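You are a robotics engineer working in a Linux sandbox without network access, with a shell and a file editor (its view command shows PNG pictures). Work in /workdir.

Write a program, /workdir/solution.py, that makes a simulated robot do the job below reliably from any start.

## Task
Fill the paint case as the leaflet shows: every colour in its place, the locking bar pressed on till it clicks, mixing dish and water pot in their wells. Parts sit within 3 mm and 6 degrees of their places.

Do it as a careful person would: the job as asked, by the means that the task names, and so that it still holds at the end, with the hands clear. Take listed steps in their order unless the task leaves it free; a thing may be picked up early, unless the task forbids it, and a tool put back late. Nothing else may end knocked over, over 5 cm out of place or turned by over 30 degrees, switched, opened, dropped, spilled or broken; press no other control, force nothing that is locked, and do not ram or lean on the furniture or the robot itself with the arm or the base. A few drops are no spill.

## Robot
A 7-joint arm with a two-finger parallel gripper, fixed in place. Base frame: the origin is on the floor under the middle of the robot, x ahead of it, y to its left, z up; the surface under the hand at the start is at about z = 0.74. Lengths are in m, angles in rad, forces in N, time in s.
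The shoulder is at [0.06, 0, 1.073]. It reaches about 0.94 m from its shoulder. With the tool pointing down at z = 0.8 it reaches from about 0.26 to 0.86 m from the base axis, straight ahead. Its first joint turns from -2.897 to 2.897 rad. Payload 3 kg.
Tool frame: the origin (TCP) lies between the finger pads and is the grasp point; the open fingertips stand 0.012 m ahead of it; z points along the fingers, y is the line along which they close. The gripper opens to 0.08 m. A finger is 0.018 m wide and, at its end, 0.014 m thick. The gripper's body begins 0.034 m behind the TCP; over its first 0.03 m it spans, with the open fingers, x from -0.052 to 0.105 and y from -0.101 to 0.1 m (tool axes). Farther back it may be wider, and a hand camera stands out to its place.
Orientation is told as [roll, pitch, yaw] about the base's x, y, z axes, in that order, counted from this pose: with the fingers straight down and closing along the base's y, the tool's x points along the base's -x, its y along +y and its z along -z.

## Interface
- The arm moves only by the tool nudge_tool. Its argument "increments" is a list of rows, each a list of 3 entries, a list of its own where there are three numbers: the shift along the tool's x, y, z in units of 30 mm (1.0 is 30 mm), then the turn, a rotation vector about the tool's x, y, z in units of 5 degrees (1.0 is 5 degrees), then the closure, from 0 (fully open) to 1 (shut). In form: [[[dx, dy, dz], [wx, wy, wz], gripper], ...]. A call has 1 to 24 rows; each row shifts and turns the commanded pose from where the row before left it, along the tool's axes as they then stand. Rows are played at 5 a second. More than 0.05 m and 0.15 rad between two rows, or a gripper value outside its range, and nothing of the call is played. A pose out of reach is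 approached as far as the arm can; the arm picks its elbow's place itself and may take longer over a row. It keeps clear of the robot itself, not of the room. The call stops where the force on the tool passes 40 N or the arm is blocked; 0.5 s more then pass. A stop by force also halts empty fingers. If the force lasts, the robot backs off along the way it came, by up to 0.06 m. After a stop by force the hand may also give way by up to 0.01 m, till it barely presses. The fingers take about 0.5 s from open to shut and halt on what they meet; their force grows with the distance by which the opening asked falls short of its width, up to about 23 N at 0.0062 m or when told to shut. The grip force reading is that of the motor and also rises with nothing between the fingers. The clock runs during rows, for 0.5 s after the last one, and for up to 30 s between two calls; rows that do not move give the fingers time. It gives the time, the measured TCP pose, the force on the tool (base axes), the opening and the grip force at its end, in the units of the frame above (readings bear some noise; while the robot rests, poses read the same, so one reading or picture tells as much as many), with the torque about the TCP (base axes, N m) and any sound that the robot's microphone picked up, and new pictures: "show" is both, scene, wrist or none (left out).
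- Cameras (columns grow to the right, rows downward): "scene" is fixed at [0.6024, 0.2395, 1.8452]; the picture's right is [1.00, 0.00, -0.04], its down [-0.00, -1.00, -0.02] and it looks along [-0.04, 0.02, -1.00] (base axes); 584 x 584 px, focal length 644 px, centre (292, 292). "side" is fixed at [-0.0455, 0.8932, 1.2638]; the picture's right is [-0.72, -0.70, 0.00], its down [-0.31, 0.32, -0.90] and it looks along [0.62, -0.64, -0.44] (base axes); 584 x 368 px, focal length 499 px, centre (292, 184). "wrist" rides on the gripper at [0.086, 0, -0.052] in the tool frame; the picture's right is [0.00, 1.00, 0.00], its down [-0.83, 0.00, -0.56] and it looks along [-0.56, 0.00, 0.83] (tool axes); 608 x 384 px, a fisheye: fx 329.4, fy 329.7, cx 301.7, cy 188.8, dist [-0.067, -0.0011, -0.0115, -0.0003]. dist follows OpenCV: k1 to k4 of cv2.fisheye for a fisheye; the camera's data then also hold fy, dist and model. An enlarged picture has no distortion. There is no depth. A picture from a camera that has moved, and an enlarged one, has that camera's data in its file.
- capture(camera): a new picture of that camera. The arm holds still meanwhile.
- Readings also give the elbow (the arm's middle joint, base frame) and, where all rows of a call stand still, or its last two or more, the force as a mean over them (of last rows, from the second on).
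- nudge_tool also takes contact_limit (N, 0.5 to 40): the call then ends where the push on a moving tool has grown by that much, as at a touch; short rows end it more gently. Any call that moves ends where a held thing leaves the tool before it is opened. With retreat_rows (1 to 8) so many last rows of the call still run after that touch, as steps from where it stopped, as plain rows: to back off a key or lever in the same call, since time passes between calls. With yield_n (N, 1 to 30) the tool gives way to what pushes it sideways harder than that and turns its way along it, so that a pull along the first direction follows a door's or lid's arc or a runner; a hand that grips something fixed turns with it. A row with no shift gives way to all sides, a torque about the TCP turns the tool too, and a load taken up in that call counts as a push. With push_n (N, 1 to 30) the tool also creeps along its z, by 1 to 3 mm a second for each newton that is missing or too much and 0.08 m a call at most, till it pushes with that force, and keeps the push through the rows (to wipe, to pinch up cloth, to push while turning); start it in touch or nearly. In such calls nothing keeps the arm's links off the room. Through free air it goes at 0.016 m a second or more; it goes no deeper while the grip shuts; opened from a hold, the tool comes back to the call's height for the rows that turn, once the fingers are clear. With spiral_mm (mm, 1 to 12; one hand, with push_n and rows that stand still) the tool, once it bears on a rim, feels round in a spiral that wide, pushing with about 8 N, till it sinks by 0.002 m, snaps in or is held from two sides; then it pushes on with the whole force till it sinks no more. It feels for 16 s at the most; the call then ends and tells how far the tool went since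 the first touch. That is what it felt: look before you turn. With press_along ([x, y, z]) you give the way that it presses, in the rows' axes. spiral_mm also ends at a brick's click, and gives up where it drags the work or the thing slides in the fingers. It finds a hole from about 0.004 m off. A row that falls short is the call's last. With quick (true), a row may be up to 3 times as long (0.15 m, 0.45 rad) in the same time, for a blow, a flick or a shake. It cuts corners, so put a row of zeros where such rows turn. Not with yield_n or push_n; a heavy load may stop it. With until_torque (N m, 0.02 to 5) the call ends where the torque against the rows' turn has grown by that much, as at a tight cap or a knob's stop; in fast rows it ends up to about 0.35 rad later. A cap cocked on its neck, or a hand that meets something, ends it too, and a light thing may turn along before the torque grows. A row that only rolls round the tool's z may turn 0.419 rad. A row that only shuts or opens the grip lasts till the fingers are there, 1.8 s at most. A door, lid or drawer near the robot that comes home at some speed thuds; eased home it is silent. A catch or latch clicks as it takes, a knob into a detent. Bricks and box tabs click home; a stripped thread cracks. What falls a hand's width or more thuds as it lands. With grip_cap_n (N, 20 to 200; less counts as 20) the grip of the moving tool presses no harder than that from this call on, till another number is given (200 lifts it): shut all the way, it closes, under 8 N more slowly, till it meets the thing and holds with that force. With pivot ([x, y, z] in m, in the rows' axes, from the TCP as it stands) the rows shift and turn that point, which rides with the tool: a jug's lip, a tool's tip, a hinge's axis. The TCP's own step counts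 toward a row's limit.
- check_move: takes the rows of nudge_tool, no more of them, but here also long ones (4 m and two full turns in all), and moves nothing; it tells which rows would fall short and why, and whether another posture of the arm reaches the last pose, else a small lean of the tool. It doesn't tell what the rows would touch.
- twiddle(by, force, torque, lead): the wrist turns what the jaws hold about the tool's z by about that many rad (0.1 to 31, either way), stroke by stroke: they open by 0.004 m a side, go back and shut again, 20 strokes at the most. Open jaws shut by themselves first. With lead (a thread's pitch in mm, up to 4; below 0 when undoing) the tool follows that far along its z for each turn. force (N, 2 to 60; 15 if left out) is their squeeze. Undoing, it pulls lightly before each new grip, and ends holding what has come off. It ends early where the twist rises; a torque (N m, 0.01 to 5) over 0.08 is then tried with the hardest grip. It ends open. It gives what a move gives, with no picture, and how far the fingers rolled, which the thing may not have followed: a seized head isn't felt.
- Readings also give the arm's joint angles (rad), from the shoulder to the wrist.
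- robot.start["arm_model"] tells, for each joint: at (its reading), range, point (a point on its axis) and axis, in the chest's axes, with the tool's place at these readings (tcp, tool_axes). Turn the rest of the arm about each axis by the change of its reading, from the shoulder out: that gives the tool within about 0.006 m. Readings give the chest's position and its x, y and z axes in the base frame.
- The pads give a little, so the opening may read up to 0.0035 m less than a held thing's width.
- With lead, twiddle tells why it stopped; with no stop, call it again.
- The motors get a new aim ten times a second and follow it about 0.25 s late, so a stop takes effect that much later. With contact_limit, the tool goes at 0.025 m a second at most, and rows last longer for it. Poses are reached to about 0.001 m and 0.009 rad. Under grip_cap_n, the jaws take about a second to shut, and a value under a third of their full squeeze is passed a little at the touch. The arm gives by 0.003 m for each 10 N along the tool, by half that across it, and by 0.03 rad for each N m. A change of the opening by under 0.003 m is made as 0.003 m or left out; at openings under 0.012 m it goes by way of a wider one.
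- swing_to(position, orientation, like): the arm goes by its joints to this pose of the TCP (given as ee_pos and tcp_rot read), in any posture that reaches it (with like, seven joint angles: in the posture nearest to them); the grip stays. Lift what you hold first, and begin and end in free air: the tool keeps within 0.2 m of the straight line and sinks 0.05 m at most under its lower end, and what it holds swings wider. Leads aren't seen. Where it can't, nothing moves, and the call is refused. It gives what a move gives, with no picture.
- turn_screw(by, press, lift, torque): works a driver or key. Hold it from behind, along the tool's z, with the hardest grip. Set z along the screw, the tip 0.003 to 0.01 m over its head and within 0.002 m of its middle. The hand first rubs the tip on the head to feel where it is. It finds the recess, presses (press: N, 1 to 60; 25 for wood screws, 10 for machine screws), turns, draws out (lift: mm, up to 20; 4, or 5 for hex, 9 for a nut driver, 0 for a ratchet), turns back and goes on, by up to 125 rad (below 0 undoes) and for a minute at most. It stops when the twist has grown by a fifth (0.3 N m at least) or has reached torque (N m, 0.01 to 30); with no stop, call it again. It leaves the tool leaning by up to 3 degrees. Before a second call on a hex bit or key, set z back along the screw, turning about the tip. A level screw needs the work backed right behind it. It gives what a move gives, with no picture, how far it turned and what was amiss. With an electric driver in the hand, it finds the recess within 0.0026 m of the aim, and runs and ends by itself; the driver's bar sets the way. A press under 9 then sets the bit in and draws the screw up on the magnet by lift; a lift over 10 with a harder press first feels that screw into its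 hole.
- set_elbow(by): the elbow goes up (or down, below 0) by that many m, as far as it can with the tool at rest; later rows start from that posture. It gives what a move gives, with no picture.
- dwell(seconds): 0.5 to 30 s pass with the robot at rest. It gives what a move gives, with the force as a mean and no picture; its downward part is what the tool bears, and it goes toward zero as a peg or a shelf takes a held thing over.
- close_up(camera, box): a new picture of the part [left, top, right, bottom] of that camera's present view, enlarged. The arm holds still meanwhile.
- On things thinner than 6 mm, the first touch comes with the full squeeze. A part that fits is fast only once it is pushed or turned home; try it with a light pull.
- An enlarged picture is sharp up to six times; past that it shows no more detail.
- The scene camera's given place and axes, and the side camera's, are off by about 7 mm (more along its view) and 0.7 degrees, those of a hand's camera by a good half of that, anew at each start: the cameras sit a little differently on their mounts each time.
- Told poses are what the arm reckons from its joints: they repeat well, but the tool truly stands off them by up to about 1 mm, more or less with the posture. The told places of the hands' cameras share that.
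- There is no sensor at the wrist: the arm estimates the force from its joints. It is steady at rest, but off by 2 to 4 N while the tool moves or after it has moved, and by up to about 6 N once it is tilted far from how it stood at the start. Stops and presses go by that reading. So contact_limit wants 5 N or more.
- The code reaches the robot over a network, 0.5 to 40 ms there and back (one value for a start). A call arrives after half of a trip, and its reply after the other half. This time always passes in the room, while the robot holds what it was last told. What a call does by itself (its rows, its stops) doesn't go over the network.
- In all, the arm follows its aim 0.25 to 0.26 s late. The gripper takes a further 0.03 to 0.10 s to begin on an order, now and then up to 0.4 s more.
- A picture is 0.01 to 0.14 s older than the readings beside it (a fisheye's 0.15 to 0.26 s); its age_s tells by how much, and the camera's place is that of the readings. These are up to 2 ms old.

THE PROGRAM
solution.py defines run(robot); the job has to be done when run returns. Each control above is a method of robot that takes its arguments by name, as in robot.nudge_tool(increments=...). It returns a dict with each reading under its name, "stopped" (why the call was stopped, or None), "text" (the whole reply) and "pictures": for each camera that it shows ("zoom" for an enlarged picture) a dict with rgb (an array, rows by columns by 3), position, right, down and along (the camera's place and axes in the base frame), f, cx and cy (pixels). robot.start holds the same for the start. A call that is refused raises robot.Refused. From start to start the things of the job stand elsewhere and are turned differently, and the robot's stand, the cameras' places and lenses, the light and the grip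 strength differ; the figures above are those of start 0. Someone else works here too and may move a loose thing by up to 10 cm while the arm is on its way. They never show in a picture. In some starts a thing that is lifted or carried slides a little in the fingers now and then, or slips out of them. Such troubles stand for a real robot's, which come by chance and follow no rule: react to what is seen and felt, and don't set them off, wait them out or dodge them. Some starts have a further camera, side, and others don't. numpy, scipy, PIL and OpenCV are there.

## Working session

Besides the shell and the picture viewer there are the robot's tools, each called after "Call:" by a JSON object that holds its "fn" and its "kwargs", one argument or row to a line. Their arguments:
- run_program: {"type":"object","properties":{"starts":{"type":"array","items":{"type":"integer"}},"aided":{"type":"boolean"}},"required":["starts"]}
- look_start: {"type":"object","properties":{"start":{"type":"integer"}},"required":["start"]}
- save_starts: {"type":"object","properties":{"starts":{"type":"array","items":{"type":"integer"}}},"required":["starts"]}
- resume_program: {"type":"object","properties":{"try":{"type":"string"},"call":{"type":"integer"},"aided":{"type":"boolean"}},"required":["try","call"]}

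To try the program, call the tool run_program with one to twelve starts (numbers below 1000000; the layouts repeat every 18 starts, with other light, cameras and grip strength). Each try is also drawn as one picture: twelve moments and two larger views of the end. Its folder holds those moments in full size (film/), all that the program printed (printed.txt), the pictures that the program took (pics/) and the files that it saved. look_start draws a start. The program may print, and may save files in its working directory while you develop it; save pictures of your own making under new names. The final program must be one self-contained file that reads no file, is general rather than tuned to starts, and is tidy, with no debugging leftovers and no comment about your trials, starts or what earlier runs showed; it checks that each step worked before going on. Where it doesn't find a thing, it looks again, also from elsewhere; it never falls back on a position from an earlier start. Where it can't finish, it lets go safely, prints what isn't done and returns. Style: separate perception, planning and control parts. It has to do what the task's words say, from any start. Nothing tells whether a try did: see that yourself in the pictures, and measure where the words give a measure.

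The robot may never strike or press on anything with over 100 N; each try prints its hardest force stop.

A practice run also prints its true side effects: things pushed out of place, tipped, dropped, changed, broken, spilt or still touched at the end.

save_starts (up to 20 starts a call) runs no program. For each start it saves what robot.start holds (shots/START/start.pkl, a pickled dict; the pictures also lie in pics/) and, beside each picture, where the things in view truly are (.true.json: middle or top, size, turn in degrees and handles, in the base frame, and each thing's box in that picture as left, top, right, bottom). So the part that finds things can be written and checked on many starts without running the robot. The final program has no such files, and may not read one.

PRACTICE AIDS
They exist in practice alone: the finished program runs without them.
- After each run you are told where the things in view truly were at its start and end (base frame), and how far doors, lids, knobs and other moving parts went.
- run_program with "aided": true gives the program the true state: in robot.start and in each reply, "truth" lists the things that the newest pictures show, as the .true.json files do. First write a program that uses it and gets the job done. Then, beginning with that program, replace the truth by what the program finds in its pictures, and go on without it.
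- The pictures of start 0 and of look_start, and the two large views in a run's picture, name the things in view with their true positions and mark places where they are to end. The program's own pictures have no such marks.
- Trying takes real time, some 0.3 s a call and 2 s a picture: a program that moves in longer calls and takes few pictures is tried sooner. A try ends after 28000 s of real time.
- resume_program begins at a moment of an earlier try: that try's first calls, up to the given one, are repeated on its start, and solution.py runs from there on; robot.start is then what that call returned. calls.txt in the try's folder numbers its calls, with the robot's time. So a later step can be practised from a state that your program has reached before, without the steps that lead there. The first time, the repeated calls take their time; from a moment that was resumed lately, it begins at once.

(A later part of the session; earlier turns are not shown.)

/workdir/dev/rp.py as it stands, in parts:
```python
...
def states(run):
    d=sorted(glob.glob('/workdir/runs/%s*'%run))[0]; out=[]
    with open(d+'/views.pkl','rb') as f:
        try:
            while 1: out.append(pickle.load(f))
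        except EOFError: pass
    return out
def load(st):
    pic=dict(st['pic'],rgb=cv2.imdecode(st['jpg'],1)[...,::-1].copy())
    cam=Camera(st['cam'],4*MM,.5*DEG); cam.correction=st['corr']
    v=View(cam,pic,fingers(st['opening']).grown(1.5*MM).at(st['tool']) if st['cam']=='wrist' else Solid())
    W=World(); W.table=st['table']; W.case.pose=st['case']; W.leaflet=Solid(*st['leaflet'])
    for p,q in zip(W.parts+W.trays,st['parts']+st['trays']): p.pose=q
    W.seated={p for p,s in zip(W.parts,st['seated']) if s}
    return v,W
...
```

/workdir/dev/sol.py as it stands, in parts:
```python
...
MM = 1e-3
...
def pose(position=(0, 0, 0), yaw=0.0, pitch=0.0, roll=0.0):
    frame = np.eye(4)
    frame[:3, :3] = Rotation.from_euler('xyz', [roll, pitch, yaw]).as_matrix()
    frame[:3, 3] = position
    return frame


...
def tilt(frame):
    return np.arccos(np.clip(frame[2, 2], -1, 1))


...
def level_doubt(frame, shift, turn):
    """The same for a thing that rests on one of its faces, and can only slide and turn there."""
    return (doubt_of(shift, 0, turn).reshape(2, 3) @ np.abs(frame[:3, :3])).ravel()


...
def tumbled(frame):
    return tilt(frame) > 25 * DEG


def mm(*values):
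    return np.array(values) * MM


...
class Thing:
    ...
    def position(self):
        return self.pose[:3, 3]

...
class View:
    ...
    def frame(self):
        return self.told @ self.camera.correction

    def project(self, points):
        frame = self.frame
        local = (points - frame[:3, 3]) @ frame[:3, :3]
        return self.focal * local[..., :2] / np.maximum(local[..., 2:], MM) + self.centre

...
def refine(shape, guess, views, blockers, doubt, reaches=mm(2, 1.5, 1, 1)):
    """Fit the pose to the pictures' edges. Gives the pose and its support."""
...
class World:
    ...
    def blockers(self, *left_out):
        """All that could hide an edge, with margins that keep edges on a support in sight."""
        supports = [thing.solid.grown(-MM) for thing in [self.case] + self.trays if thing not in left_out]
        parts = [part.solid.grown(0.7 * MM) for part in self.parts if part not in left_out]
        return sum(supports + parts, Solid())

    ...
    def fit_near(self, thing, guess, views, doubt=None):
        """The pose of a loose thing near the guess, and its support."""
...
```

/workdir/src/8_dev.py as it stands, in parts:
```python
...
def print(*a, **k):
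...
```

Call:
{"fn": "run_program", "kwargs": {
  "starts": [2,7,11,14,17],
  "aided": true
}}

```text
start 2: the program ran to its end; ended at 1513 s after 1024 calls; force stops 1, the hardest at 40 N; side effects: none; picture: runs/027_start2/film.png
truly, at the start (base frame, m): paint case middle [0.663, 0.163, 0.755], turned -92.0 degrees; white paint pan middle [0.607, -0.032, 0.754], turned 126.0 degrees; yellow paint pan middle [0.539, 0.347, 0.754], turned -80.0 degrees; orange paint pan middle [0.562, -0.133, 0.754], turned 4.0 degrees; red paint pan middle [0.536, 0.45, 0.754], turned 119.0 degrees; pink paint pan middle [0.662, 0.438, 0.754], turned 84.0 degrees; purple paint pan middle [0.527, -0.084, 0.752], turned -43.0 degrees; blue paint pan middle [0.543, -0.031, 0.754], turned -174.0 degrees; teal paint pan middle [0.585, -0.211, 0.754], turned 113.0 degrees; green paint pan middle [0.715, 0.38, 0.754], turned -82.0 degrees; brown paint pan middle [0.626, -0.087, 0.754], turned 55.0 degrees; grey paint pan middle [0.715, 0.46, 0.754], turned -96.0 degrees; black paint pan middle [0.616, 0.367, 0.754], turned -120.0 degrees; mixing dish middle [0.745, -0.11, 0.754], turned -87.0 degrees; water pot middle [0.79, 0.41, 0.771], turned -90.0 degrees; locking bar middle [0.68, 0.535, 0.757], turned 0.0 degrees
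truly, at the end (base frame, m): paint case middle [0.663, 0.165, 0.755], turned -92.0 degrees; white paint pan middle [0.656, 0.266, 0.754], turned -92.0 degrees; yellow paint pan middle [0.655, 0.226, 0.754], turned -92.0 degrees; orange paint pan middle [0.653, 0.185, 0.754], turned 87.0 degrees; red paint pan middle [0.651, 0.146, 0.754], turned 88.0 degrees; pink paint pan middle [0.65, 0.106, 0.754], turned 88.0 degrees; purple paint pan middle [0.648, 0.065, 0.754], turned -91.0 degrees; blue paint pan middle [0.606, 0.267, 0.754], turned -92.0 degrees; teal paint pan middle [0.604, 0.227, 0.754], turned 88.0 degrees; green paint pan middle [0.603, 0.187, 0.754], turned -91.0 degrees; brown paint pan middle [0.602, 0.147, 0.754], turned -91.0 degrees; grey paint pan middle [0.502, 0.169, 0.748], turned 15.0 degrees; black paint pan middle [0.616, 0.367, 0.754], turned -120.0 degrees; mixing dish middle [0.745, -0.11, 0.754], turned -87.0 degrees; water pot middle [0.79, 0.41, 0.771], turned -90.0 degrees; locking bar middle [0.68, 0.535, 0.757], turned 0.0 degrees
white pan: the arm did not arrive (DROPPED white pan)
yellow pan: the arm did not arrive (DROPPED yellow pan)
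orange pan: it is not where it was
orange pan: the arm did not arrive (DROPPED orange pan)
orange pan: the arm did not arrive (DROPPED orange pan)
orange pan: the arm did not arrive (DROPPED orange pan)
red pan: the arm did not arrive (DROPPED red pan)
red pan: set down on the table
pink pan: the arm did not arrive (DROPPED pink pan)
pink pan: the arm did not arrive (DROPPED pink pan)
teal pan: the arm did not arrive (DROPPED teal pan)
teal pan: the arm did not arrive (DROPPED teal pan)
teal pan: set down on the table
brown pan: the arm did not arrive (DROPPED brown pan)
brown pan: set down on the table
grey pan: the arm did not arrive (DROPPED grey pan)
grey pan: it is not in the fingers
grey pan: the arm did not arrive (DROPPED grey pan)
grey pan: set down on the table
grey pan: set down on the table
grey pan: it is not where it was
grey pan: the arm did not arrive (DROPPED grey pan)
grey pan: it is not in the fingers
grey pan: set down on the table
grey pan: the arm did not arrive (DROPPED grey pan)
grey pan: set down on the table
grey pan: set down on the table
grey pan: it is not where it was
grey pan: the arm did not arrive (DROPPED grey pan)
Not done: grey pan, black pan, locking bar, mixing dish, water pot

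start 7: the program ran to its end; ended at 841 s after 691 calls; force stops 0; side effects: none; picture: runs/027_start7/film.png
truly, at the start (base frame, m): paint case middle [0.611, 0.213, 0.755], turned -90.0 degrees; white paint pan middle [0.577, -0.079, 0.754], turned 7.0 degrees; yellow paint pan middle [0.515, 0.394, 0.754], turned -153.0 degrees; orange paint pan middle [0.531, -0.159, 0.754], turned -10.0 degrees; red paint pan middle [0.58, 0.538, 0.754], turned 80.0 degrees; pink paint pan middle [0.581, 0.483, 0.754], turned 52.0 degrees; purple paint pan middle [0.591, 0.033, 0.754], turned -170.0 degrees; blue paint pan middle [0.48, 0.0, 0.753], turned 12.0 degrees; teal paint pan middle [0.577, -0.16, 0.754], turned -87.0 degrees; green paint pan middle [0.517, 0.511, 0.754], turned -82.0 degrees; brown paint pan middle [0.634, -0.082, 0.754], turned 6.0 degrees; grey paint pan middle [0.665, 0.51, 0.754], turned -96.0 degrees; black paint pan middle [0.595, 0.43, 0.754], turned -88.0 degrees; mixing dish middle [0.695, -0.06, 0.754], turned -87.0 degrees; water pot middle [0.74, 0.46, 0.771], turned -90.0 degrees; locking bar middle [0.63, 0.585, 0.757], turned 0.0 degrees
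truly, at the end (base frame, m): paint case middle [0.611, 0.212, 0.755], turned -90.0 degrees; white paint pan middle [0.599, 0.312, 0.754], turned 90.0 degrees; yellow paint pan middle [0.599, 0.272, 0.754], turned -90.0 degrees; orange paint pan middle [0.6, 0.232, 0.754], turned 90.0 degrees; red paint pan middle [0.6, 0.192, 0.754], turned 90.0 degrees; pink paint pan middle [0.6, 0.152, 0.754], turned 90.0 degrees; purple paint pan middle [0.6, 0.112, 0.754], turned -90.0 degrees; blue paint pan middle [0.55, 0.312, 0.754], turned 90.0 degrees; teal paint pan middle [0.549, 0.271, 0.754], turned -90.0 degrees; green paint pan middle [0.549, 0.231, 0.754], turned -90.0 degrees; brown paint pan middle [0.55, 0.192, 0.754], turned 91.0 degrees; grey paint pan middle [0.55, 0.151, 0.754], turned -89.0 degrees; black paint pan middle [0.55, 0.111, 0.754], turned -90.0 degrees; mixing dish middle [0.663, 0.257, 0.754], turned -90.0 degrees; water pot middle [0.665, 0.123, 0.771], turned -90.0 degrees; locking bar middle [0.575, 0.212, 0.773], turned -90.0 degrees
pink pan: the arm did not arrive (DROPPED pink pan)
purple pan: the arm did not arrive (DROPPED purple pan)
blue pan: the arm did not arrive (DROPPED blue pan)
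blue pan: the arm did not arrive (DROPPED blue pan)
green pan: the arm did not arrive (DROPPED green pan)
green pan: the arm did not arrive (DROPPED green pan)
The case is filled and the bar has clicked.

start 11: the program ran to its end; ended at 1080 s after 835 calls; force stops 0; side effects: none; picture: runs/027_start11/film.png
truly, at the start (base frame, m): paint case middle [0.62, 0.22, 0.755], turned -90.0 degrees; white paint pan middle [0.6, 0.042, 0.754], turned 9.0 degrees; yellow paint pan middle [0.495, 0.447, 0.754], turned -62.0 degrees; orange paint pan middle [0.515, -0.066, 0.754], turned 35.0 degrees; red paint pan middle [0.525, 0.51, 0.754], turned -91.0 degrees; pink paint pan middle [0.591, 0.494, 0.754], turned -165.0 degrees; purple paint pan middle [0.569, -0.112, 0.754], turned -5.0 degrees; blue paint pan middle [0.525, 0.01, 0.754], turned -98.0 degrees; teal paint pan middle [0.614, -0.168, 0.754], turned -129.0 degrees; green paint pan middle [0.665, 0.43, 0.754], turned -82.0 degrees; brown paint pan middle [0.618, -0.059, 0.754], turned 147.0 degrees; grey paint pan middle [0.665, 0.51, 0.754], turned -96.0 degrees; black paint pan middle [0.479, 0.398, 0.752], turned -179.0 degrees; mixing dish middle [0.695, -0.06, 0.754], turned -87.0 degrees; water pot middle [0.593, 0.417, 0.771], turned 139.0 degrees; locking bar middle [0.63, 0.585, 0.757], turned 0.0 degrees
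truly, at the end (base frame, m): paint case middle [0.54, 0.224, 0.755], turned -97.0 degrees; white paint pan middle [0.542, 0.325, 0.754], turned 83.0 degrees; yellow paint pan middle [0.537, 0.286, 0.754], turned 83.0 degrees; orange paint pan middle [0.532, 0.245, 0.754], turned 83.0 degrees; red paint pan middle [0.527, 0.206, 0.754], turned -97.0 degrees; pink paint pan middle [0.521, 0.166, 0.754], turned -97.0 degrees; purple paint pan middle [0.516, 0.126, 0.754], turned 83.0 degrees; blue paint pan middle [0.492, 0.331, 0.754], turned -97.0 degrees; teal paint pan middle [0.487, 0.291, 0.754], turned -97.0 degrees; green paint pan middle [0.482, 0.252, 0.754], turned -97.0 degrees; brown paint pan middle [0.477, 0.212, 0.754], turned -98.0 degrees; grey paint pan middle [0.472, 0.173, 0.754], turned -97.0 degrees; black paint pan middle [0.467, 0.133, 0.754], turned -97.0 degrees; mixing dish middle [0.598, 0.262, 0.754], turned -97.0 degrees; water pot middle [0.581, 0.128, 0.771], turned 141.0 degrees; locking bar middle [0.504, 0.229, 0.773], turned -97.0 degrees
white pan: the views of the case do not agree
white pan: the arm did not arrive (DROPPED white pan)
white pan: the arm did not arrive (DROPPED white pan)
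orange pan: the arm did not arrive (DROPPED orange pan)
orange pan: set down on the table
orange pan: the arm did not arrive (DROPPED orange pan)
green pan: set down on the table
grey pan: the arm did not arrive (DROPPED grey pan)
black pan: the arm did not arrive (DROPPED black pan)
mixing dish: the arm did not arrive (DROPPED mixing dish)
mixing dish: the arm did not arrive (DROPPED mixing dish)
mixing dish: the arm did not arrive (DROPPED mixing dish)
mixing dish: set down on the table
The case is filled and the bar has clicked.

start 14: the program ran to its end; ended at 862 s after 677 calls; force stops 0; side effects: none; picture: runs/027_start14/film.png
truly, at the start (base frame, m): paint case middle [0.663, 0.124, 0.755], turned -88.0 degrees; white paint pan middle [0.642, -0.091, 0.754], turned -92.0 degrees; yellow paint pan middle [0.529, 0.402, 0.753], turned -101.0 degrees; orange paint pan middle [0.536, -0.144, 0.754], turned -18.0 degrees; red paint pan middle [0.572, 0.328, 0.754], turned -156.0 degrees; pink paint pan middle [0.64, 0.447, 0.754], turned -171.0 degrees; purple paint pan middle [0.57, -0.23, 0.754], turned -96.0 degrees; blue paint pan middle [0.572, -0.09, 0.754], turned -98.0 degrees; teal paint pan middle [0.679, -0.234, 0.754], turned -114.0 degrees; green paint pan middle [0.714, 0.336, 0.754], turned -83.0 degrees; brown paint pan middle [0.63, -0.158, 0.754], turned 143.0 degrees; grey paint pan middle [0.596, 0.4, 0.754], turned 2.0 degrees; black paint pan middle [0.653, 0.316, 0.754], turned 46.0 degrees; mixing dish middle [0.741, -0.162, 0.754], turned -88.0 degrees; water pot middle [0.672, 0.393, 0.771], turned 92.0 degrees; locking bar middle [0.679, 0.491, 0.757], turned 0.0 degrees
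truly, at the end (base frame, m): paint case middle [0.69, 0.11, 0.755], turned -90.0 degrees; white paint pan middle [0.68, 0.21, 0.754], turned -90.0 degrees; yellow paint pan middle [0.679, 0.171, 0.754], turned -90.0 degrees; orange paint pan middle [0.679, 0.131, 0.754], turned -91.0 degrees; red paint pan middle [0.68, 0.09, 0.754], turned -90.0 degrees; pink paint pan middle [0.679, 0.05, 0.754], turned -90.0 degrees; purple paint pan middle [0.679, 0.01, 0.754], turned -90.0 degrees; blue paint pan middle [0.629, 0.21, 0.754], turned -89.0 degrees; teal paint pan middle [0.629, 0.171, 0.754], turned -90.0 degrees; green paint pan middle [0.629, 0.13, 0.754], turned -90.0 degrees; brown paint pan middle [0.629, 0.09, 0.754], turned 90.0 degrees; grey paint pan middle [0.629, 0.05, 0.754], turned 90.0 degrees; black paint pan middle [0.629, 0.011, 0.754], turned 90.0 degrees; mixing dish middle [0.743, 0.154, 0.754], turned -90.0 degrees; water pot middle [0.742, 0.021, 0.771], turned 85.0 degrees; locking bar middle [0.654, 0.11, 0.773], turned -90.0 degrees
white pan: the views of the case do not agree
yellow pan: set down on the table
pink pan: set down on the table
pink pan: the arm did not arrive (DROPPED pink pan)
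blue pan: the arm did not arrive (DROPPED blue pan)
teal pan: the arm did not arrive (DROPPED teal pan)
green pan: the arm did not arrive (DROPPED green pan)
The case is filled and the bar has clicked.

start 17: the program ran to its end; ended at 983 s after 729 calls; force stops 0; side effects: none; picture: runs/027_start17/film.png
truly, at the start (base frame, m): paint case middle [0.657, 0.124, 0.755], turned -93.0 degrees; white paint pan middle [0.645, -0.056, 0.754], turned -25.0 degrees; yellow paint pan middle [0.573, 0.333, 0.754], turned -92.0 degrees; orange paint pan middle [0.575, -0.16, 0.754], turned -99.0 degrees; red paint pan middle [0.595, 0.431, 0.754], turned -10.0 degrees; pink paint pan middle [0.641, 0.414, 0.754], turned -95.0 degrees; purple paint pan middle [0.575, -0.23, 0.754], turned -96.0 degrees; blue paint pan middle [0.677, -0.236, 0.754], turned -158.0 degrees; teal paint pan middle [0.639, -0.18, 0.754], turned -5.0 degrees; green paint pan middle [0.713, 0.335, 0.754], turned -82.0 degrees; brown paint pan middle [0.622, -0.122, 0.754], turned -113.0 degrees; grey paint pan middle [0.711, 0.415, 0.754], turned -95.0 degrees; black paint pan middle [0.643, 0.334, 0.754], turned -87.0 degrees; mixing dish middle [0.745, -0.16, 0.754], turned -87.0 degrees; water pot middle [0.787, 0.366, 0.771], turned -89.0 degrees; locking bar middle [0.675, 0.489, 0.757], turned 1.0 degrees
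truly, at the end (base frame, m): paint case middle [0.657, 0.124, 0.755], turned -93.0 degrees; white paint pan middle [0.651, 0.224, 0.754], turned 88.0 degrees; yellow paint pan middle [0.649, 0.184, 0.754], turned 87.0 degrees; orange paint pan middle [0.647, 0.144, 0.754], turned -93.0 degrees; red paint pan middle [0.645, 0.104, 0.754], turned 87.0 degrees; pink paint pan middle [0.643, 0.064, 0.754], turned -93.0 degrees; purple paint pan middle [0.641, 0.024, 0.754], turned -93.0 degrees; blue paint pan middle [0.601, 0.227, 0.754], turned -93.0 degrees; teal paint pan middle [0.599, 0.186, 0.754], turned 87.0 degrees; green paint pan middle [0.597, 0.146, 0.754], turned -93.0 degrees; brown paint pan middle [0.595, 0.107, 0.754], turned -93.0 degrees; grey paint pan middle [0.424, 0.157, 0.748], turned 48.0 degrees; black paint pan middle [0.596, 0.383, 0.754], turned -87.0 degrees; mixing dish middle [0.745, -0.16, 0.754], turned -87.0 degrees; water pot middle [0.787, 0.366, 0.771], turned -89.0 degrees; locking bar middle [0.675, 0.489, 0.757], turned 1.0 degrees
white pan: the arm did not arrive (DROPPED white pan)
yellow pan: the arm did not arrive (DROPPED yellow pan)
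yellow pan: set down on the table
red pan: the arm did not arrive (DROPPED red pan)
teal pan: the arm did not arrive (DROPPED teal pan)
teal pan: the arm did not arrive (DROPPED teal pan)
teal pan: set down on the table
grey pan: the arm did not arrive (DROPPED grey pan)
grey pan: the arm did not arrive (DROPPED grey pan)
grey pan: set down on the table
grey pan: the arm did not arrive (out of reach)
grey pan: it is not where it was
grey pan: it is not where it was
grey pan: it is not where it was
grey pan: it is not where it was
grey pan: it is not where it was
grey pan: it is not where it was
grey pan: it is not where it was
grey pan: it is not where it was
grey pan: it is not where it was
grey pan: it is not where it was
Not done: grey pan, black pan, locking bar, mixing dish, water pot
```

```bash
cd /workdir && sed -n '/== grey pan/,$p' runs/027_start17/log.txt | grep '^==\|^>>\|^look\|^took\|TRUE\|pic\|^rim\|SWING\|^hold' | cut -c1-100 | tail -n +22 | head -75 | paste -sd'|' | sed 's/|==/\n==/g; s/  */ /g'; echo; sed -n '/== grey pan/,$p' runs/027_start2/log.txt | grep '^==\|^>>\|^look\|^took\|TRUE\|pic\|^rim\|SWING\|^hold' | cut -c1-100 | paste -sd'|' | sed 's/|==/\n==/g; s/  */ /g; s/[0-9.]*e-0[0-9]/0/g' | cut -c1-760
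```

```text
 TRUE [-115.8 112.2 0. ] -48 180 [0.746, 0.762]|look [-0.4 -0.2 0.5 | 0.8 0.2 0.1] 0.9509 179.5|rim None None 0.004082 0.02998|took [-0.1 -0.5 0.1 | 0.2 -0.2 -0.2] 0.0252 [38.7 -0. 0. ] True| pic 170| TRUE [-115.7 111.2 32. ] -48 180 [0.778, 0.794]|hold [0.8 0.5 1.2 | 0.3 0.5 -0.3] 0.9765 0.0252|SHORT ['stopped', 'text', 'clock', 'ee_pos', 'tcp_rot', 'wrist_force', 'mean force', 'moment', 'grip|>> grey pan: the arm did not arrive (DROPPED grey pan)
== grey pan 756.4 []| pic 175| TRUE [-41.1 44. 16. ] -18 180 [0.762, 0.778]|look [-0.8 -0.2 2.0 | 0.7 0.3 0.1] 0.9183 0.7476|rim 0.005794 None| pic 176| TRUE [-41.1 44. 16. ] -18 180 [0.762, 0.778]|look [-0.8 -0.1 0.9 | 0.1 0.9 -0.6] 0.8748 178.9|rim None None 0.006624 None|took [-0.2 -1.1 0.3 | 0.2 -0.0 0.1] 0.0333 [-19.8 -28. -0. ] False| pic 177| TRUE [-38. 43.1 49. ] -17 180 [0.795, 0.811]|hold [0.0 0.2 1.0 | -2.3 0.0 0.0] 0.9528 0.0333|took down [87.4 49. 0. ] 104.5|>> grey pan: set down on the table
== grey pan 806 []| pic 182| TRUE [ -63.5 -159.5 -1. ] 90 90 [0.74, 0.766]| pic 183| TRUE [ -63.5 -159.5 -1. ] 90 90 [0.74, 0.766]|look [-3.4 -0.0 -2.4 | -0.0 8.8 -0.0] 0.6004 90|rim None 0.06993 0.02102 None| pic 184| TRUE [ -63.5 -159.5 -1. ] 90 90 [0.74, 0.766]|look [-0.1 0.0 0.8 | 0.0 1.3 0.0] 0.5642 90|rim 0.0513 None| pic 185| TRUE [ -63.5 -159.5 -1. ] 90 90 [0.74, 0.766]|look [0.2 -0.0 -0.3 | -0.0 -3.2 0.0] 0.6592 90|rim 0.05664 0.05388 None None|took [0.2 0.7 0.2 | 0.2 0.3 -0.2] 0.0337 [ 87.5 -21. 0. ] False| pic 186| TRUE [ -63.4 -161.5 31. ] 90 90 [0.772, 0.798]|hold [0.8 0.4 -3.3 | 15.0 0.9 -0.1] 0.8405 0.0337|SHORT ['stopped', 'text', 'clock', 'ee_pos', 'tcp_rot', 'wrist_force', 'moment', 'gripper_width', 'g|>> grey pan: the arm did not arrive (out of reach)|SHORT ['stopped', 'text', 'clock', 'ee_pos',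 'tcp_rot', 'wrist_force', 'moment', 'gripper_width', 'g
== grey pan 869.3 []| pic 191| TRUE [ -80.8 -173.4 -6. ] 141 180 [0.74, 0.756]|look [9.5 0.9 0.0 | -0.0 -0.0 3.6] 0.497 1.479e-06|>> grey pan: it is not where it was
== grey pan 881.9 []| pic 196| TRUE [ -80.8 -173.4 -6. ] 141 180 [0.74, 0.756]|look [2.8 0.4 0.0 | -0.0 -0.0 3.9] 0.5049 1.909e-06|>> grey pan: it is not where it was
== grey pan 893.4 []| pic 201| TRUE [ -80.8 -173.4 -6. ] 141 180 [0.74, 0.756]|look [2.8 0.5 0.0 | -0.0 -0.0 3.6] 0.454 0|>> grey pan: it is not where it was
== grey pan 904.8 []| pic 206| TRUE [ -80.8 -173.4 -6. ] 141 180 [0.74, 0.756]|look [9.4 0.9 0.0 | 0.0 -0.0 3.1] 0.496 1.207e-06|>> grey pan: it is not where it was
== grey pan 916.4 []| pic 211| TRUE [ -80.8 -173.4 -6. ] 141 180 [0.74, 0.756]|look [9.5 1.0 0.0 | -0.0 -0.0 3.4] 0.4967 8.538e-07|>> grey pan: it is not where it was
== grey pan 927.9 []| pic 216| TRUE [ -80.8 -173.4 -6. ] 141 180 [0.74, 0.756]|look [2.5 0.2 0.0 | -0.0 -0.0 3.3] 0.4884 0

== grey pan 936.2 []| pic 217| TRUE [-358.6 102.6 0. ] -4 0 [0.746, 0.762]|look [0.4 -0.3 0.0 | -0.0 -0.0 -0.6] 0.9805 0|rim 0.06884 None| pic 218| TRUE [-358.6 102.6 0. ] -4 0 [0.746, 0.762]|look [0.1 0.3 0.0 | 0.0 -0.0 -0.1] 0.9864 0|rim 0.06802 0.1042 None None|took [0.4 -0.0 0.3 | 0.1 0.2 0.2] 0.0253 [84. 0. -7.] True| pic 219| TRUE [-358.6 102.6 32. ] -4 0 [0.778, 0.794]|hold [-0.1 0.5 0.0 | -3.4 0.3 -1.9] 0.839 0.0253|SHORT ['stopped', 'text', 'clock', 'ee_pos', 'tcp_rot', 'wrist_force', 'mean force', 'moment', 'grip|>> grey pan: the arm did not arrive (DROPPED grey pan)
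== grey pan 966.2 []| pic 224| TRUE [-141.3 124.2 0. ] 3 180 [0.746, 0.762]|look [6.4 2.7 1.0 | 31.3 -7.1 175.9] 0.8425 20.69|rim 0.03571 None| pic 225| TRUE [-141.3 124.2 0. ] 3 180 [0.746, 0.762]|look [1.2 0.9 -3.1 | 4.9 20.6 1.7] 0.8411 0.5001|rim 0.03004 0.1292 None None|took [0.1 -0.9 -1.0 | 0.1 -0.2 0.0] 0 [91.3 -0. 0. ] True|>> grey pan: it is not in the fingers
== grey pan 1000 []| pic 230| TRUE [-141.9 113.2 0. ] -4 180 [0.746, 0.762]|look [0.9 2.2 -6.3 | -0.0 -0.4 0.7] 0.8505 0.4242|rim 0.002259 None| pic 231| TRUE [-141.9 113.2 0. ] -4 180 [0.746, 0.762]|look [0.9 0.2 0.6 | -1.4 -1.1 0.2] 0.9181 178.4|rim None None 0.007743 0.004874|took [-0.4 -0.2 0.1 | -0.0 0.0 -0.1] 0.0326 [ -5.5 -21. -0. ] False| pic 232| TRUE [-139.9 113.2 32. ] -3 180 [0.778, 0.794]|hold [0.9 -0.3 0.4 | 1.8 0.3 -0.3] 0.9967 0.0326|SHORT ['stopped', 'text', 'clock', 'ee_pos', 'tcp_rot', 'wrist_force', 'mean force', 'moment', 'grip|>> grey pan: the arm did not arrive (DROPPED grey pan)
== grey pan 1041 []| pic 237| TRUE [-118.6 -152.2 -6. ] -39 180 [0.74, 0.756]|look [0.0 2.0 0.0 | 0.0 -0.0 2.2] 0.5855 0|rim 0.002626 None| pic 238| TRUE [-118.6 -152.2 -6. ] -39 180 [0.74, 0.756]|look [0.1 0.3 -0.0 | -180.0 -1.6 0.0] 0.8129 0|rim 0.003313 None None None|took [0.1 0.1 -0.1 | 0.1 -0.3 0.0] 0.0247 [ 49.4 -28. -0. ] False| pic 239| TRUE [-117.6 -152.1 27. ] -38 180 [0.773, 0.789]|hold [-0.8 0.8 0.4 | 0.2 0.8 -0.2] 0.9756 0.0247|took down [88.1 49. 0. ] 103.5|>> grey pan: set down on the table
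== grey pan 1086 []| pic 244| TRUE [ -62.3 -160.2 3. ] 179 90 [0.74, 0.774]| pic 245| TRUE [ -62.3 -160.2 3. ] 179 90 [0.74, 0.774]|look [0.0 -0.5 1.3 | 1.8 0.0 -0.0] 0.6176 90|rim 0.08934 None None None| pic 246| TRUE [ -62.3 -160.2 3. ] 179 90 [0.74, 0.774]|look [-0.0 0.5 -0.5 | -2.9 -0.0 0.0] 0.6889 90|rim 0.04658 None| pic 247| TRUE [ -62.3 -160.2 3. ] 179 90 [0.74, 0.774]|look [0.0 1.2 1.6 | 3.8 -0.0 0.0] 0.741 90|rim 0.07565 0.06336 None None|took [0.1 -0.0 0.6 | -0.2 -0.0 0.1] 0.0253 [ 86.3 -28. 0. ] False| pic 248| TRUE [ -62.3 -159.2 35. ] 267 90 [0.772, 0.806]|hold [0.3 0.6 -1.4 | 0.0 -0.4 1.0] 0.8276 0.0253|took down [178.1 49. 0. ] 12.61|>> grey pan: set down on the table
== grey pan 1151 []| pic 253| TRUE [-58.5 -97. -6. ] 270 0 [0.74, 0.756]|look [0.9 -0.5 -0.0 | 0.0 -0.0 180.0] 0.443 0|>> grey pan: it is not where it was
== grey pan 1164 []| pic 258| TRUE [-58.5 -97. -6. ] 270 0 [0.74, 0.756]|look [-0.3 2.6 -0.0 | -0.0 -0.0 -0.3] 0.5552 0|rim 0.08361 None| pic 259| TRUE [-58.5 -97. -6. ] 270 0 [0.74, 0.756]|look [1.1 0.6 0.0 | 0.0 0.0 179.6] 0.7362 0|rim 0.09417 0.1086 None None|took [0.4 0.1 -0.7 | 0.1 0.2 0.3] 0.0248 [178. -0. 0.] True| pic 260| TRUE [-58.5 -96. 26. ] 270 0 [0.772, 0.788]|hold [0.7 0.4 0.3 | 0.3 0.1 -0.1] 0.989 0.0248|SHORT ['stopped', 'text', 'clock', 'ee_pos', 'tcp_rot', 'wrist_force', 'mean force', 'moment', 'grip|>> grey pan: the arm did not arrive (DROPPED grey pan)
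== grey pan 1198 []| pic 265| TRUE [-5. 4.9 12. ] 165 90 [0.746, 0.786]| pic 266| TRUE [-5. 4.9 12. ] 165 90 [0.746, 0.786]|look [-1.1 -2.9 0.5 | 1.1 -1.1 -0.2] 0.7548 92.13|rim None 0.07412 0.04935 None| pic 267| TRUE [-5. 4.9 12. ] 165 90 [0.746, 0.786]|look [-1.1 0.5 0.7 | -5.5 0.9 2.0] 0.8397 86.92|rim 0.1185 None| pic 268| TRUE [-5. 4.9 12. ] 165 90 [0.746, 0.786]|look [0.5 -0.2 -0.2 | 0.6 1.0 -0.8] 0.8751 86.87|rim None 0.1136 None None|took [0.4 0.3 -2.0 | -0.2 -0.1 -0.2] 0.0275 [162.9 -0. -22. ] False|>> grey pan: it is not in the fingers
== grey pan 1267 []| pic 273| TRUE [-1.9 2. 9. ] 267 90 [0.746, 0.78]| pic 274| TRUE [-1.9 2. 9. ] 267 90 [0.746, 0.78]|look [-2.3 -2.2 -3.6 | -99.4 145.2 4.5] 0.6925 90|rim 0.01196 None None 0.04858| pic 275| TRUE [-1.9 2. 9. ] 267 90 [0.746, 0.78]|look [0.0 0.3 2.5 | 6.2 -1.6 0.8] 0.7564 88.48|rim 0.1168 None| pic 276| TRUE [-1.9 2. 9. ] 267 90 [0.746, 0.78]|look [0.4 -0.3 -0.9 | 1.4 1.2 -0.6] 0.8109 89.7|rim 0.08482 0.1369 None None|took [-0.1 0.0 0.1 | 0.0 -0.0 0.0] 0.0253 [162.4 -21. 0. ] False| pic 277| TRUE [-1.9 2. 40. ] -1 90 [0.777, 0.811]|hold [0.0 -0.8 0.1 | -0.2 -0.4 0.0] 0.9228 0.0253|took down [177.7 49. 0. ] 19.27|>> grey pan: set down on the table
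== grey pan 1324 []| pic 282| TRUE [-60.6 -95.1 -6. ] 269 0 [0.74, 0.756]|look [0.8 -0.6 -0.0 | 0.0 -0.0 0.0] 0.6408 0|rim 0.07213 None| pic 283| TRUE [-60.6 -95.1 -6. ] 269 0 [0.74, 0.756]|look [0.7 0.1 0.0 | 0.0 0.0 -0.1] 0.7365 0|rim 0.07376 0.103 None None|took [0.0 -0.8 0.7 | -0.0 -0.1 -0.0] 0.025 [176.7 -0. 0. ] True| pic 284| TRUE [-61.5 -96.1 26. ] 269 0 [0.772, 0.788]|hold [-0.8 -0.9 -0.1 | 0.2 -0.2 -0.0] 0.9713 0.025|SHORT ['stopped', 'text', 'clock', 'ee_pos', 'tcp_rot', 'wrist_force', 'mean force', 'moment', 'grip|>> grey pan: the arm did not arrive (DROPPED grey pan)
== grey pan 1356 []| pic 289| TRUE [-61.5 -96.1 26. ] 269 0 [0.772, 0.788]|look [-0.2 1.0 0.0 | 0.0 -0.0 -7.0] 0.6132 0|rim 0.005394 None| pic 290| TRUE [-61.5 -96.1 26. ] 269 0 [0.772, 0.788]|look [-0.1 -0.0 0.0 | 0.0 0.0 0.5] 0.8197 180|rim None None 0.00502 None|took [-0.2 -0.3 0.3 | 0.1 -0.1 -0.0] 0.0247 [ 2. -28. -0.] False| pic 291| TRUE [-63.7 -90.2 26. ] 94 180 [0.772, 0.788]|hold [-0.6 1.1 -0.1 | -0.1 1.7 -0.3] 0.9842 0.0247|took down [87.7 49. -0. ] 104.6|>> grey pan: set down on the table
== grey pan 1405 []| pic 296| TRUE [ -63.3 -159.2 3. ] 0 90 [0.74, 0.774]| pic 297| TRUE [ -63.3 -159.2 3. ] 0 90 [0.74, 0.774]|look [0.0 -0.3 0.8 | 7.5 -0.0 -0.0] 0.7154 90|rim 0.08501 None None None| pic 298| TRUE [ -63.3 -159.2 3. ] 0 90 [0.74, 0.774]|look [-0.0 0.4 -0.5 | -3.6 0.0 -0.0] 0.6727 90|rim 0.07261 None| pic 299| TRUE [ -63.3 -159.2 3. ] 0 90 [0.74, 0.774]|look [0.0 0.1 1.7 | 0.1 -0.0 0.0] 0.7161 90|rim 0.06572 0.06954 None None|took [-0.7 0.5 0.4 | -0.2 0.1 0.2] 0.0253 [ 88.6 -28. 0. ] False| pic 300| TRUE [ -64.3 -160.3 35. ] 69 90 [0.772, 0.806]|hold [0.6 0.3 -2.2 | -1.6 -0.2 0.4] 0.7949 0.0253|took down [177.7 49. 0. ] 12.95|>> grey pan: set down on the table
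== grey pan 1466 []| pic 305| TRUE [-59.5 -97.1 -6. ] 90 0 [0.74, 0.756]|look [0.4 -0.6 -0.0 | 0.0 0.0 -0.3] 0.542 0|>> grey pan: it is not where it was
== grey pan 1479 []| pic 310| TRUE [-59.5 -97.1 -6. ] 90 0 [0.74, 0.756]|look [0.2 0.9 0.0 | -0.0 0.0 170.9] 0.6184 0|rim 0.05081 None| pic 311| TRUE [-59.5 -97.1 -6. ] 90 0 [0.74, 0.756]|look [1.1 0.1 0.0 | -0.0 -0.0 -179.7] 0.8625 0|rim 0.0492 0.08229 None None|took [-0.3 0.4 0.1 | 0.1 -0.4 -0.4] 0.0248 [-1.8 -0. -0. ] True| pic 312| TRUE [-59.5 -96.1 26. ] 91 0 [0.772, 0.788]|hold [0.7 -0.6 0.4 | -0.0 -0.3 0.2] 0.9483 0.0248|SHORT ['stopped', 'text', 'clock', 'ee_pos', 'tcp_rot', 'wrist_force', 'mean force', 'moment', 'grip|>> grey pan: the arm did not arrive (DROPPED grey pan)|>> Not done: grey pan, black pan, locking bar, mixing dish, water pot
```

```bash
cd /workdir && grep -n -A22 "^SHORT.*'wrist_force', 'moment'" runs/027_start17/log.txt | grep -v 'chest\|moment\|gripper' | cut -c1-330 | sed "s/SHORT \[.*\]//" | head -40; grep -n -i 'force\|stopp' runs/027_start2/calls.txt | head; grep -n -B12 -A3 'passed 40\|passes 40\|force on the tool' runs/027_start2/log.txt | cut -c1-200 | head -50; ls runs/027_start2
```

```text
700-ee_pos: [0.4795, 0.1344, 0.8035]
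701-tcp_rot: [0.002, 0.714, 2.913]
702-wrist_force: [2.0, 1.2, 1.4]
706-joint angles: [-1.618, -0.827, 2.199, 2.787, -0.01, -0.571, -2.009]
707-elbow: [0.1391, 0.262, 1.251]
708-out of reach, approached as far as the arm can: row 6 (row 6: joint 6 at its end (1 is at the shoulder); short by 0.002 m and 0.052 rad)
709-joints allow a turn about the tool's z of: [4.363, -1.745]
712->> grey pan: the arm did not arrive (out of reach)
713-      go [5.9 -0.2 -13.7 | -7.6 -8.0 6.8] [167.7  41.    0.8] [-1.58, -0.86, 2.15, 2.79, -0.09, -0.57, -1.94]
715-ee_pos: [0.4798, 0.134, 0.805]
716-tcp_rot: [0.014, 0.716, 2.927]
717-wrist_force: [1.7, 1.6, 1.4]
721-joint angles: [-1.585, -0.855, 2.152, 2.787, -0.086, -0.569, -1.941]
722-elbow: [0.1318, 0.2669, 1.2458]
723-out of reach, approached as far as the arm can: row 1 (row 1: joint 6 at its end (1 is at the shoulder); short by 0.003 m and 0.052 rad)
724-joints allow a turn about the tool's z of: [4.363, -1.745]
727-      go [0.2 0.2 0.2 | 0.1 -0.0 0.0] [167.4  40.9   0.6] [-1.48, -0.75, 2.02, 2.83, -0.12, -0.5, -1.99]
728-      go [-2.5 2.9 -1.1 | 0.2 0.5 0.3] [90.9  0.5 -0.2] [-0.78, -0.81, 0.27, 2.81, 0.21, 1.12, -2.27]
729-      elbow [-0.644, -0.789, 0.136, 2.815, 0.103, 1.107, -2.18] 
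730-== grey pan 869.3 []
731-      go [0.3 0.7 -0.6 | -0.1 -0.2 -0.1] [44.9 -0.2  0.1] [-0.63, 0.05, 1.01, 2.75, -0.12, 0.37, -0.29]
732-  pic 191
733-    TRUE [ -80.8 -173.4   -6. ] 141 180 [0.74, 0.756]
734-look [9.5 0.9 0.0 | -0.0 -0.0 3.6] 0.497 1.479e-06
735->> grey pan: it is not where it was
736-      go [0.0 -0.1 0.1 | 0.1 0.0 0.0] [44.9 -0.2  0. ] [-0.58, -0.19, 1.05, 2.74, 0.34, 0.52, -0.61]
calls.txt
film
film.png
log.txt
pics
printed.txt
solution.py
views.pkl
```

```bash
cd /workdir && python dev/rp.py 027_start17 400 168o 169o 191o 196o && cp v/a.png v/b.png && python dev/rp.py 027_start2 400 225o 253o 268o 305o && python -c "
import cv2,numpy as np
cv2.imwrite('v/a.png',np.vstack([cv2.imread('v/b.png'),cv2.imread('v/a.png')]))"
```

```text
(no output)
```

View /workdir/v/a.png

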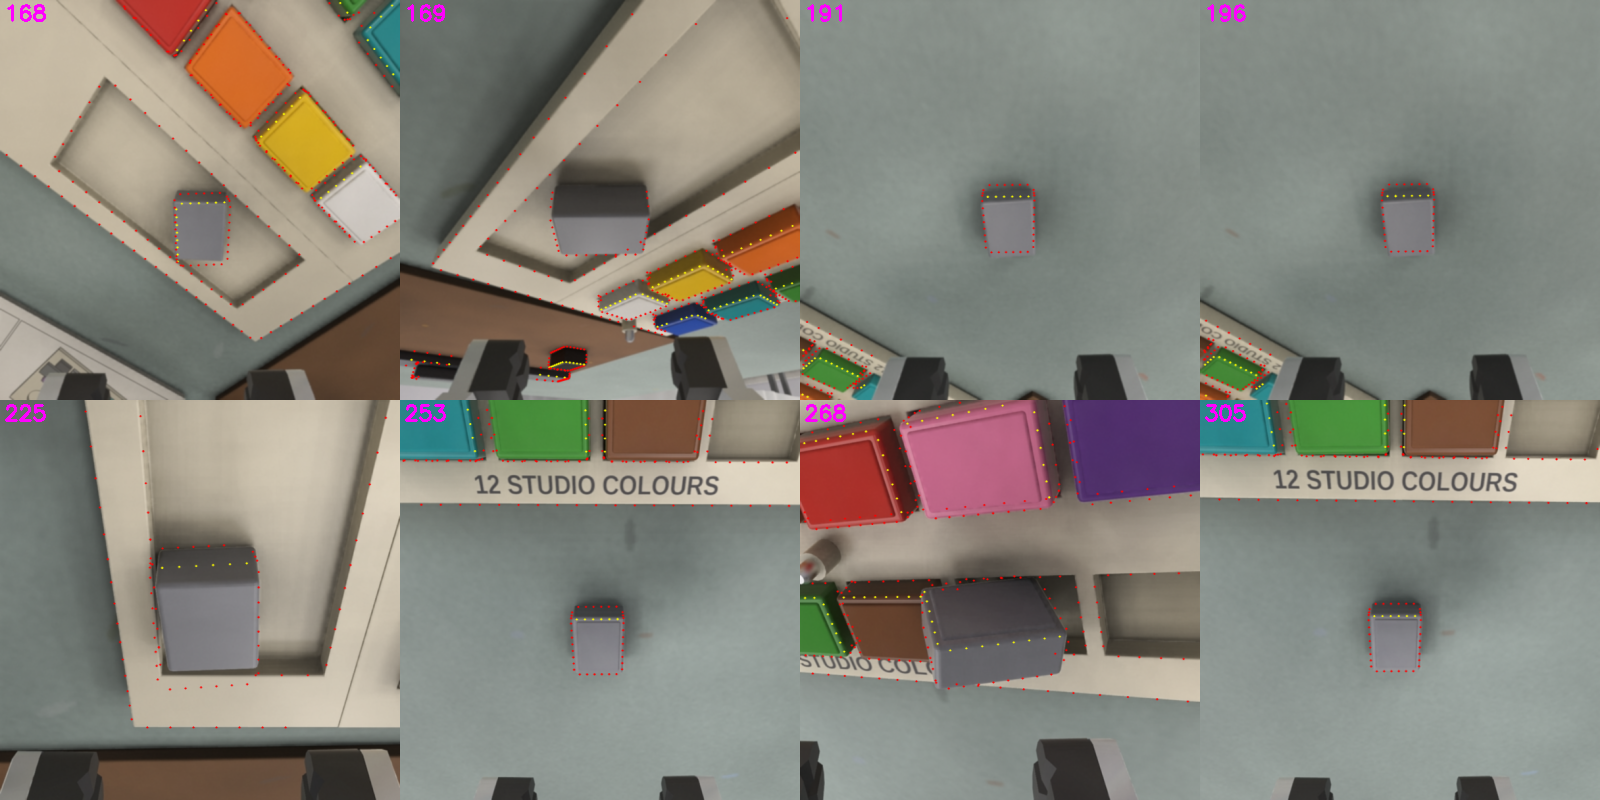

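```bash
cd /workdir && cat > dev/t8.py <<'E'
import sys,time,os,pickle; os.environ['OMP_NUM_THREADS']='1'; os.environ['OPENBLAS_NUM_THREADS']='1'; sys.path.insert(0,'dev')
from rp import *
import sol
from multiprocessing import Pool
cv2.setNumThreads(1)
TH=(0.025,0.017,0.012,0.008)
def one(run):
    S=states(run); out=[]
    for k in range(5,len(S)-1):
        s=S[k]
        if s['cam']!='wrist' or not s['table'] or s['held']: continue
        v,W=load(s)
        c=[p for p in W.parts if p.pose is not None and p not in W.seated]
        if not c: continue
        mid=v.frame[:3,3]+v.frame[:3,2]*0.15
        p=min(c,key=lambda p:np.linalg.norm(v.project(p.position)-v.centre))
        if np.linalg.norm(v.project(p.position)-v.centre)>150 or (p.name[:4] not in ('grey','whit','brow','blac') and k%4): continue
        row=[]
        for th in TH:
            sol.FAINTEST_EDGE=th
            f,_=W.fit_near(p,p.pose,[v]); f,b=refine(p.shape,f,[v],W.blockers(p),level_doubt(f,1,1))
            off=p.pose@pose(mm(45,0,0)) if k%2 else p.pose@pose(mm(0,40,0))
            g,bg=W.fit_near(p,off,[v])
            row.append((b,bg,*f[:3,3],tilt(f)))
        out.append((run,k,p.name,bool(p.position[2]<.751 or tumbled(p.pose)),np.array(row)))
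    return out
if __name__=='__main__':
    runs=['015_start7','015_start11','015_start13','015_start17','027_start2','027_start17','023_start1','027_start14']
    with Pool(2) as P: R=sum(P.map(one,runs),[])
    pickle.dump(R,open('dev/t8.pkl','wb'))
    for name,sel in (('grey table',lambda r:r[2][:4]=='grey' and r[3]),('other',lambda r:not(r[2][:4]=='grey' and r[3]))):
        A=np.array([r[4] for r in R if sel(r)]); print(name,len(A))
        for i,th in enumerate(TH):
            d=np.linalg.norm(A[:,i,2:5]-A[:,0,2:5],axis=1)/MM
            print(' ',th,'support',np.percentile(A[:,i,0],[2,10,50]).round(2).tolist(),'decoy',np.percentile(A[:,i,1],[50,90,98]).round(2).tolist(),'moved>1mm',int((d>1).sum()),'>3',int((d>3).sum()))
E
timeout 570 python dev/t8.py
```

```text
grey table 57
  0.025 support [0.0, 0.46, 0.64] decoy [0.19, 0.56, 0.69] moved>1mm 0 >3 0
  0.017 support [0.0, 0.56, 0.72] decoy [0.21, 0.62, 0.78] moved>1mm 3 >3 1
  0.012 support [0.0, 0.62, 0.79] decoy [0.25, 0.61, 0.75] moved>1mm 1 >3 0
  0.008 support [0.01, 0.68, 0.83] decoy [0.27, 0.69, 0.79] moved>1mm 4 >3 0
other 191
  0.025 support [0.74, 0.82, 0.95] decoy [0.25, 0.7, 0.87] moved>1mm 0 >3 0
  0.017 support [0.72, 0.85, 0.95] decoy [0.28, 0.71, 0.86] moved>1mm 2 >3 1
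  0.012 support [0.73, 0.84, 0.95] decoy [0.33, 0.73, 0.87] moved>1mm 4 >3 1
  0.008 support [0.74, 0.86, 0.95] decoy [0.41, 0.74, 0.87] moved>1mm 5 >3 2
```

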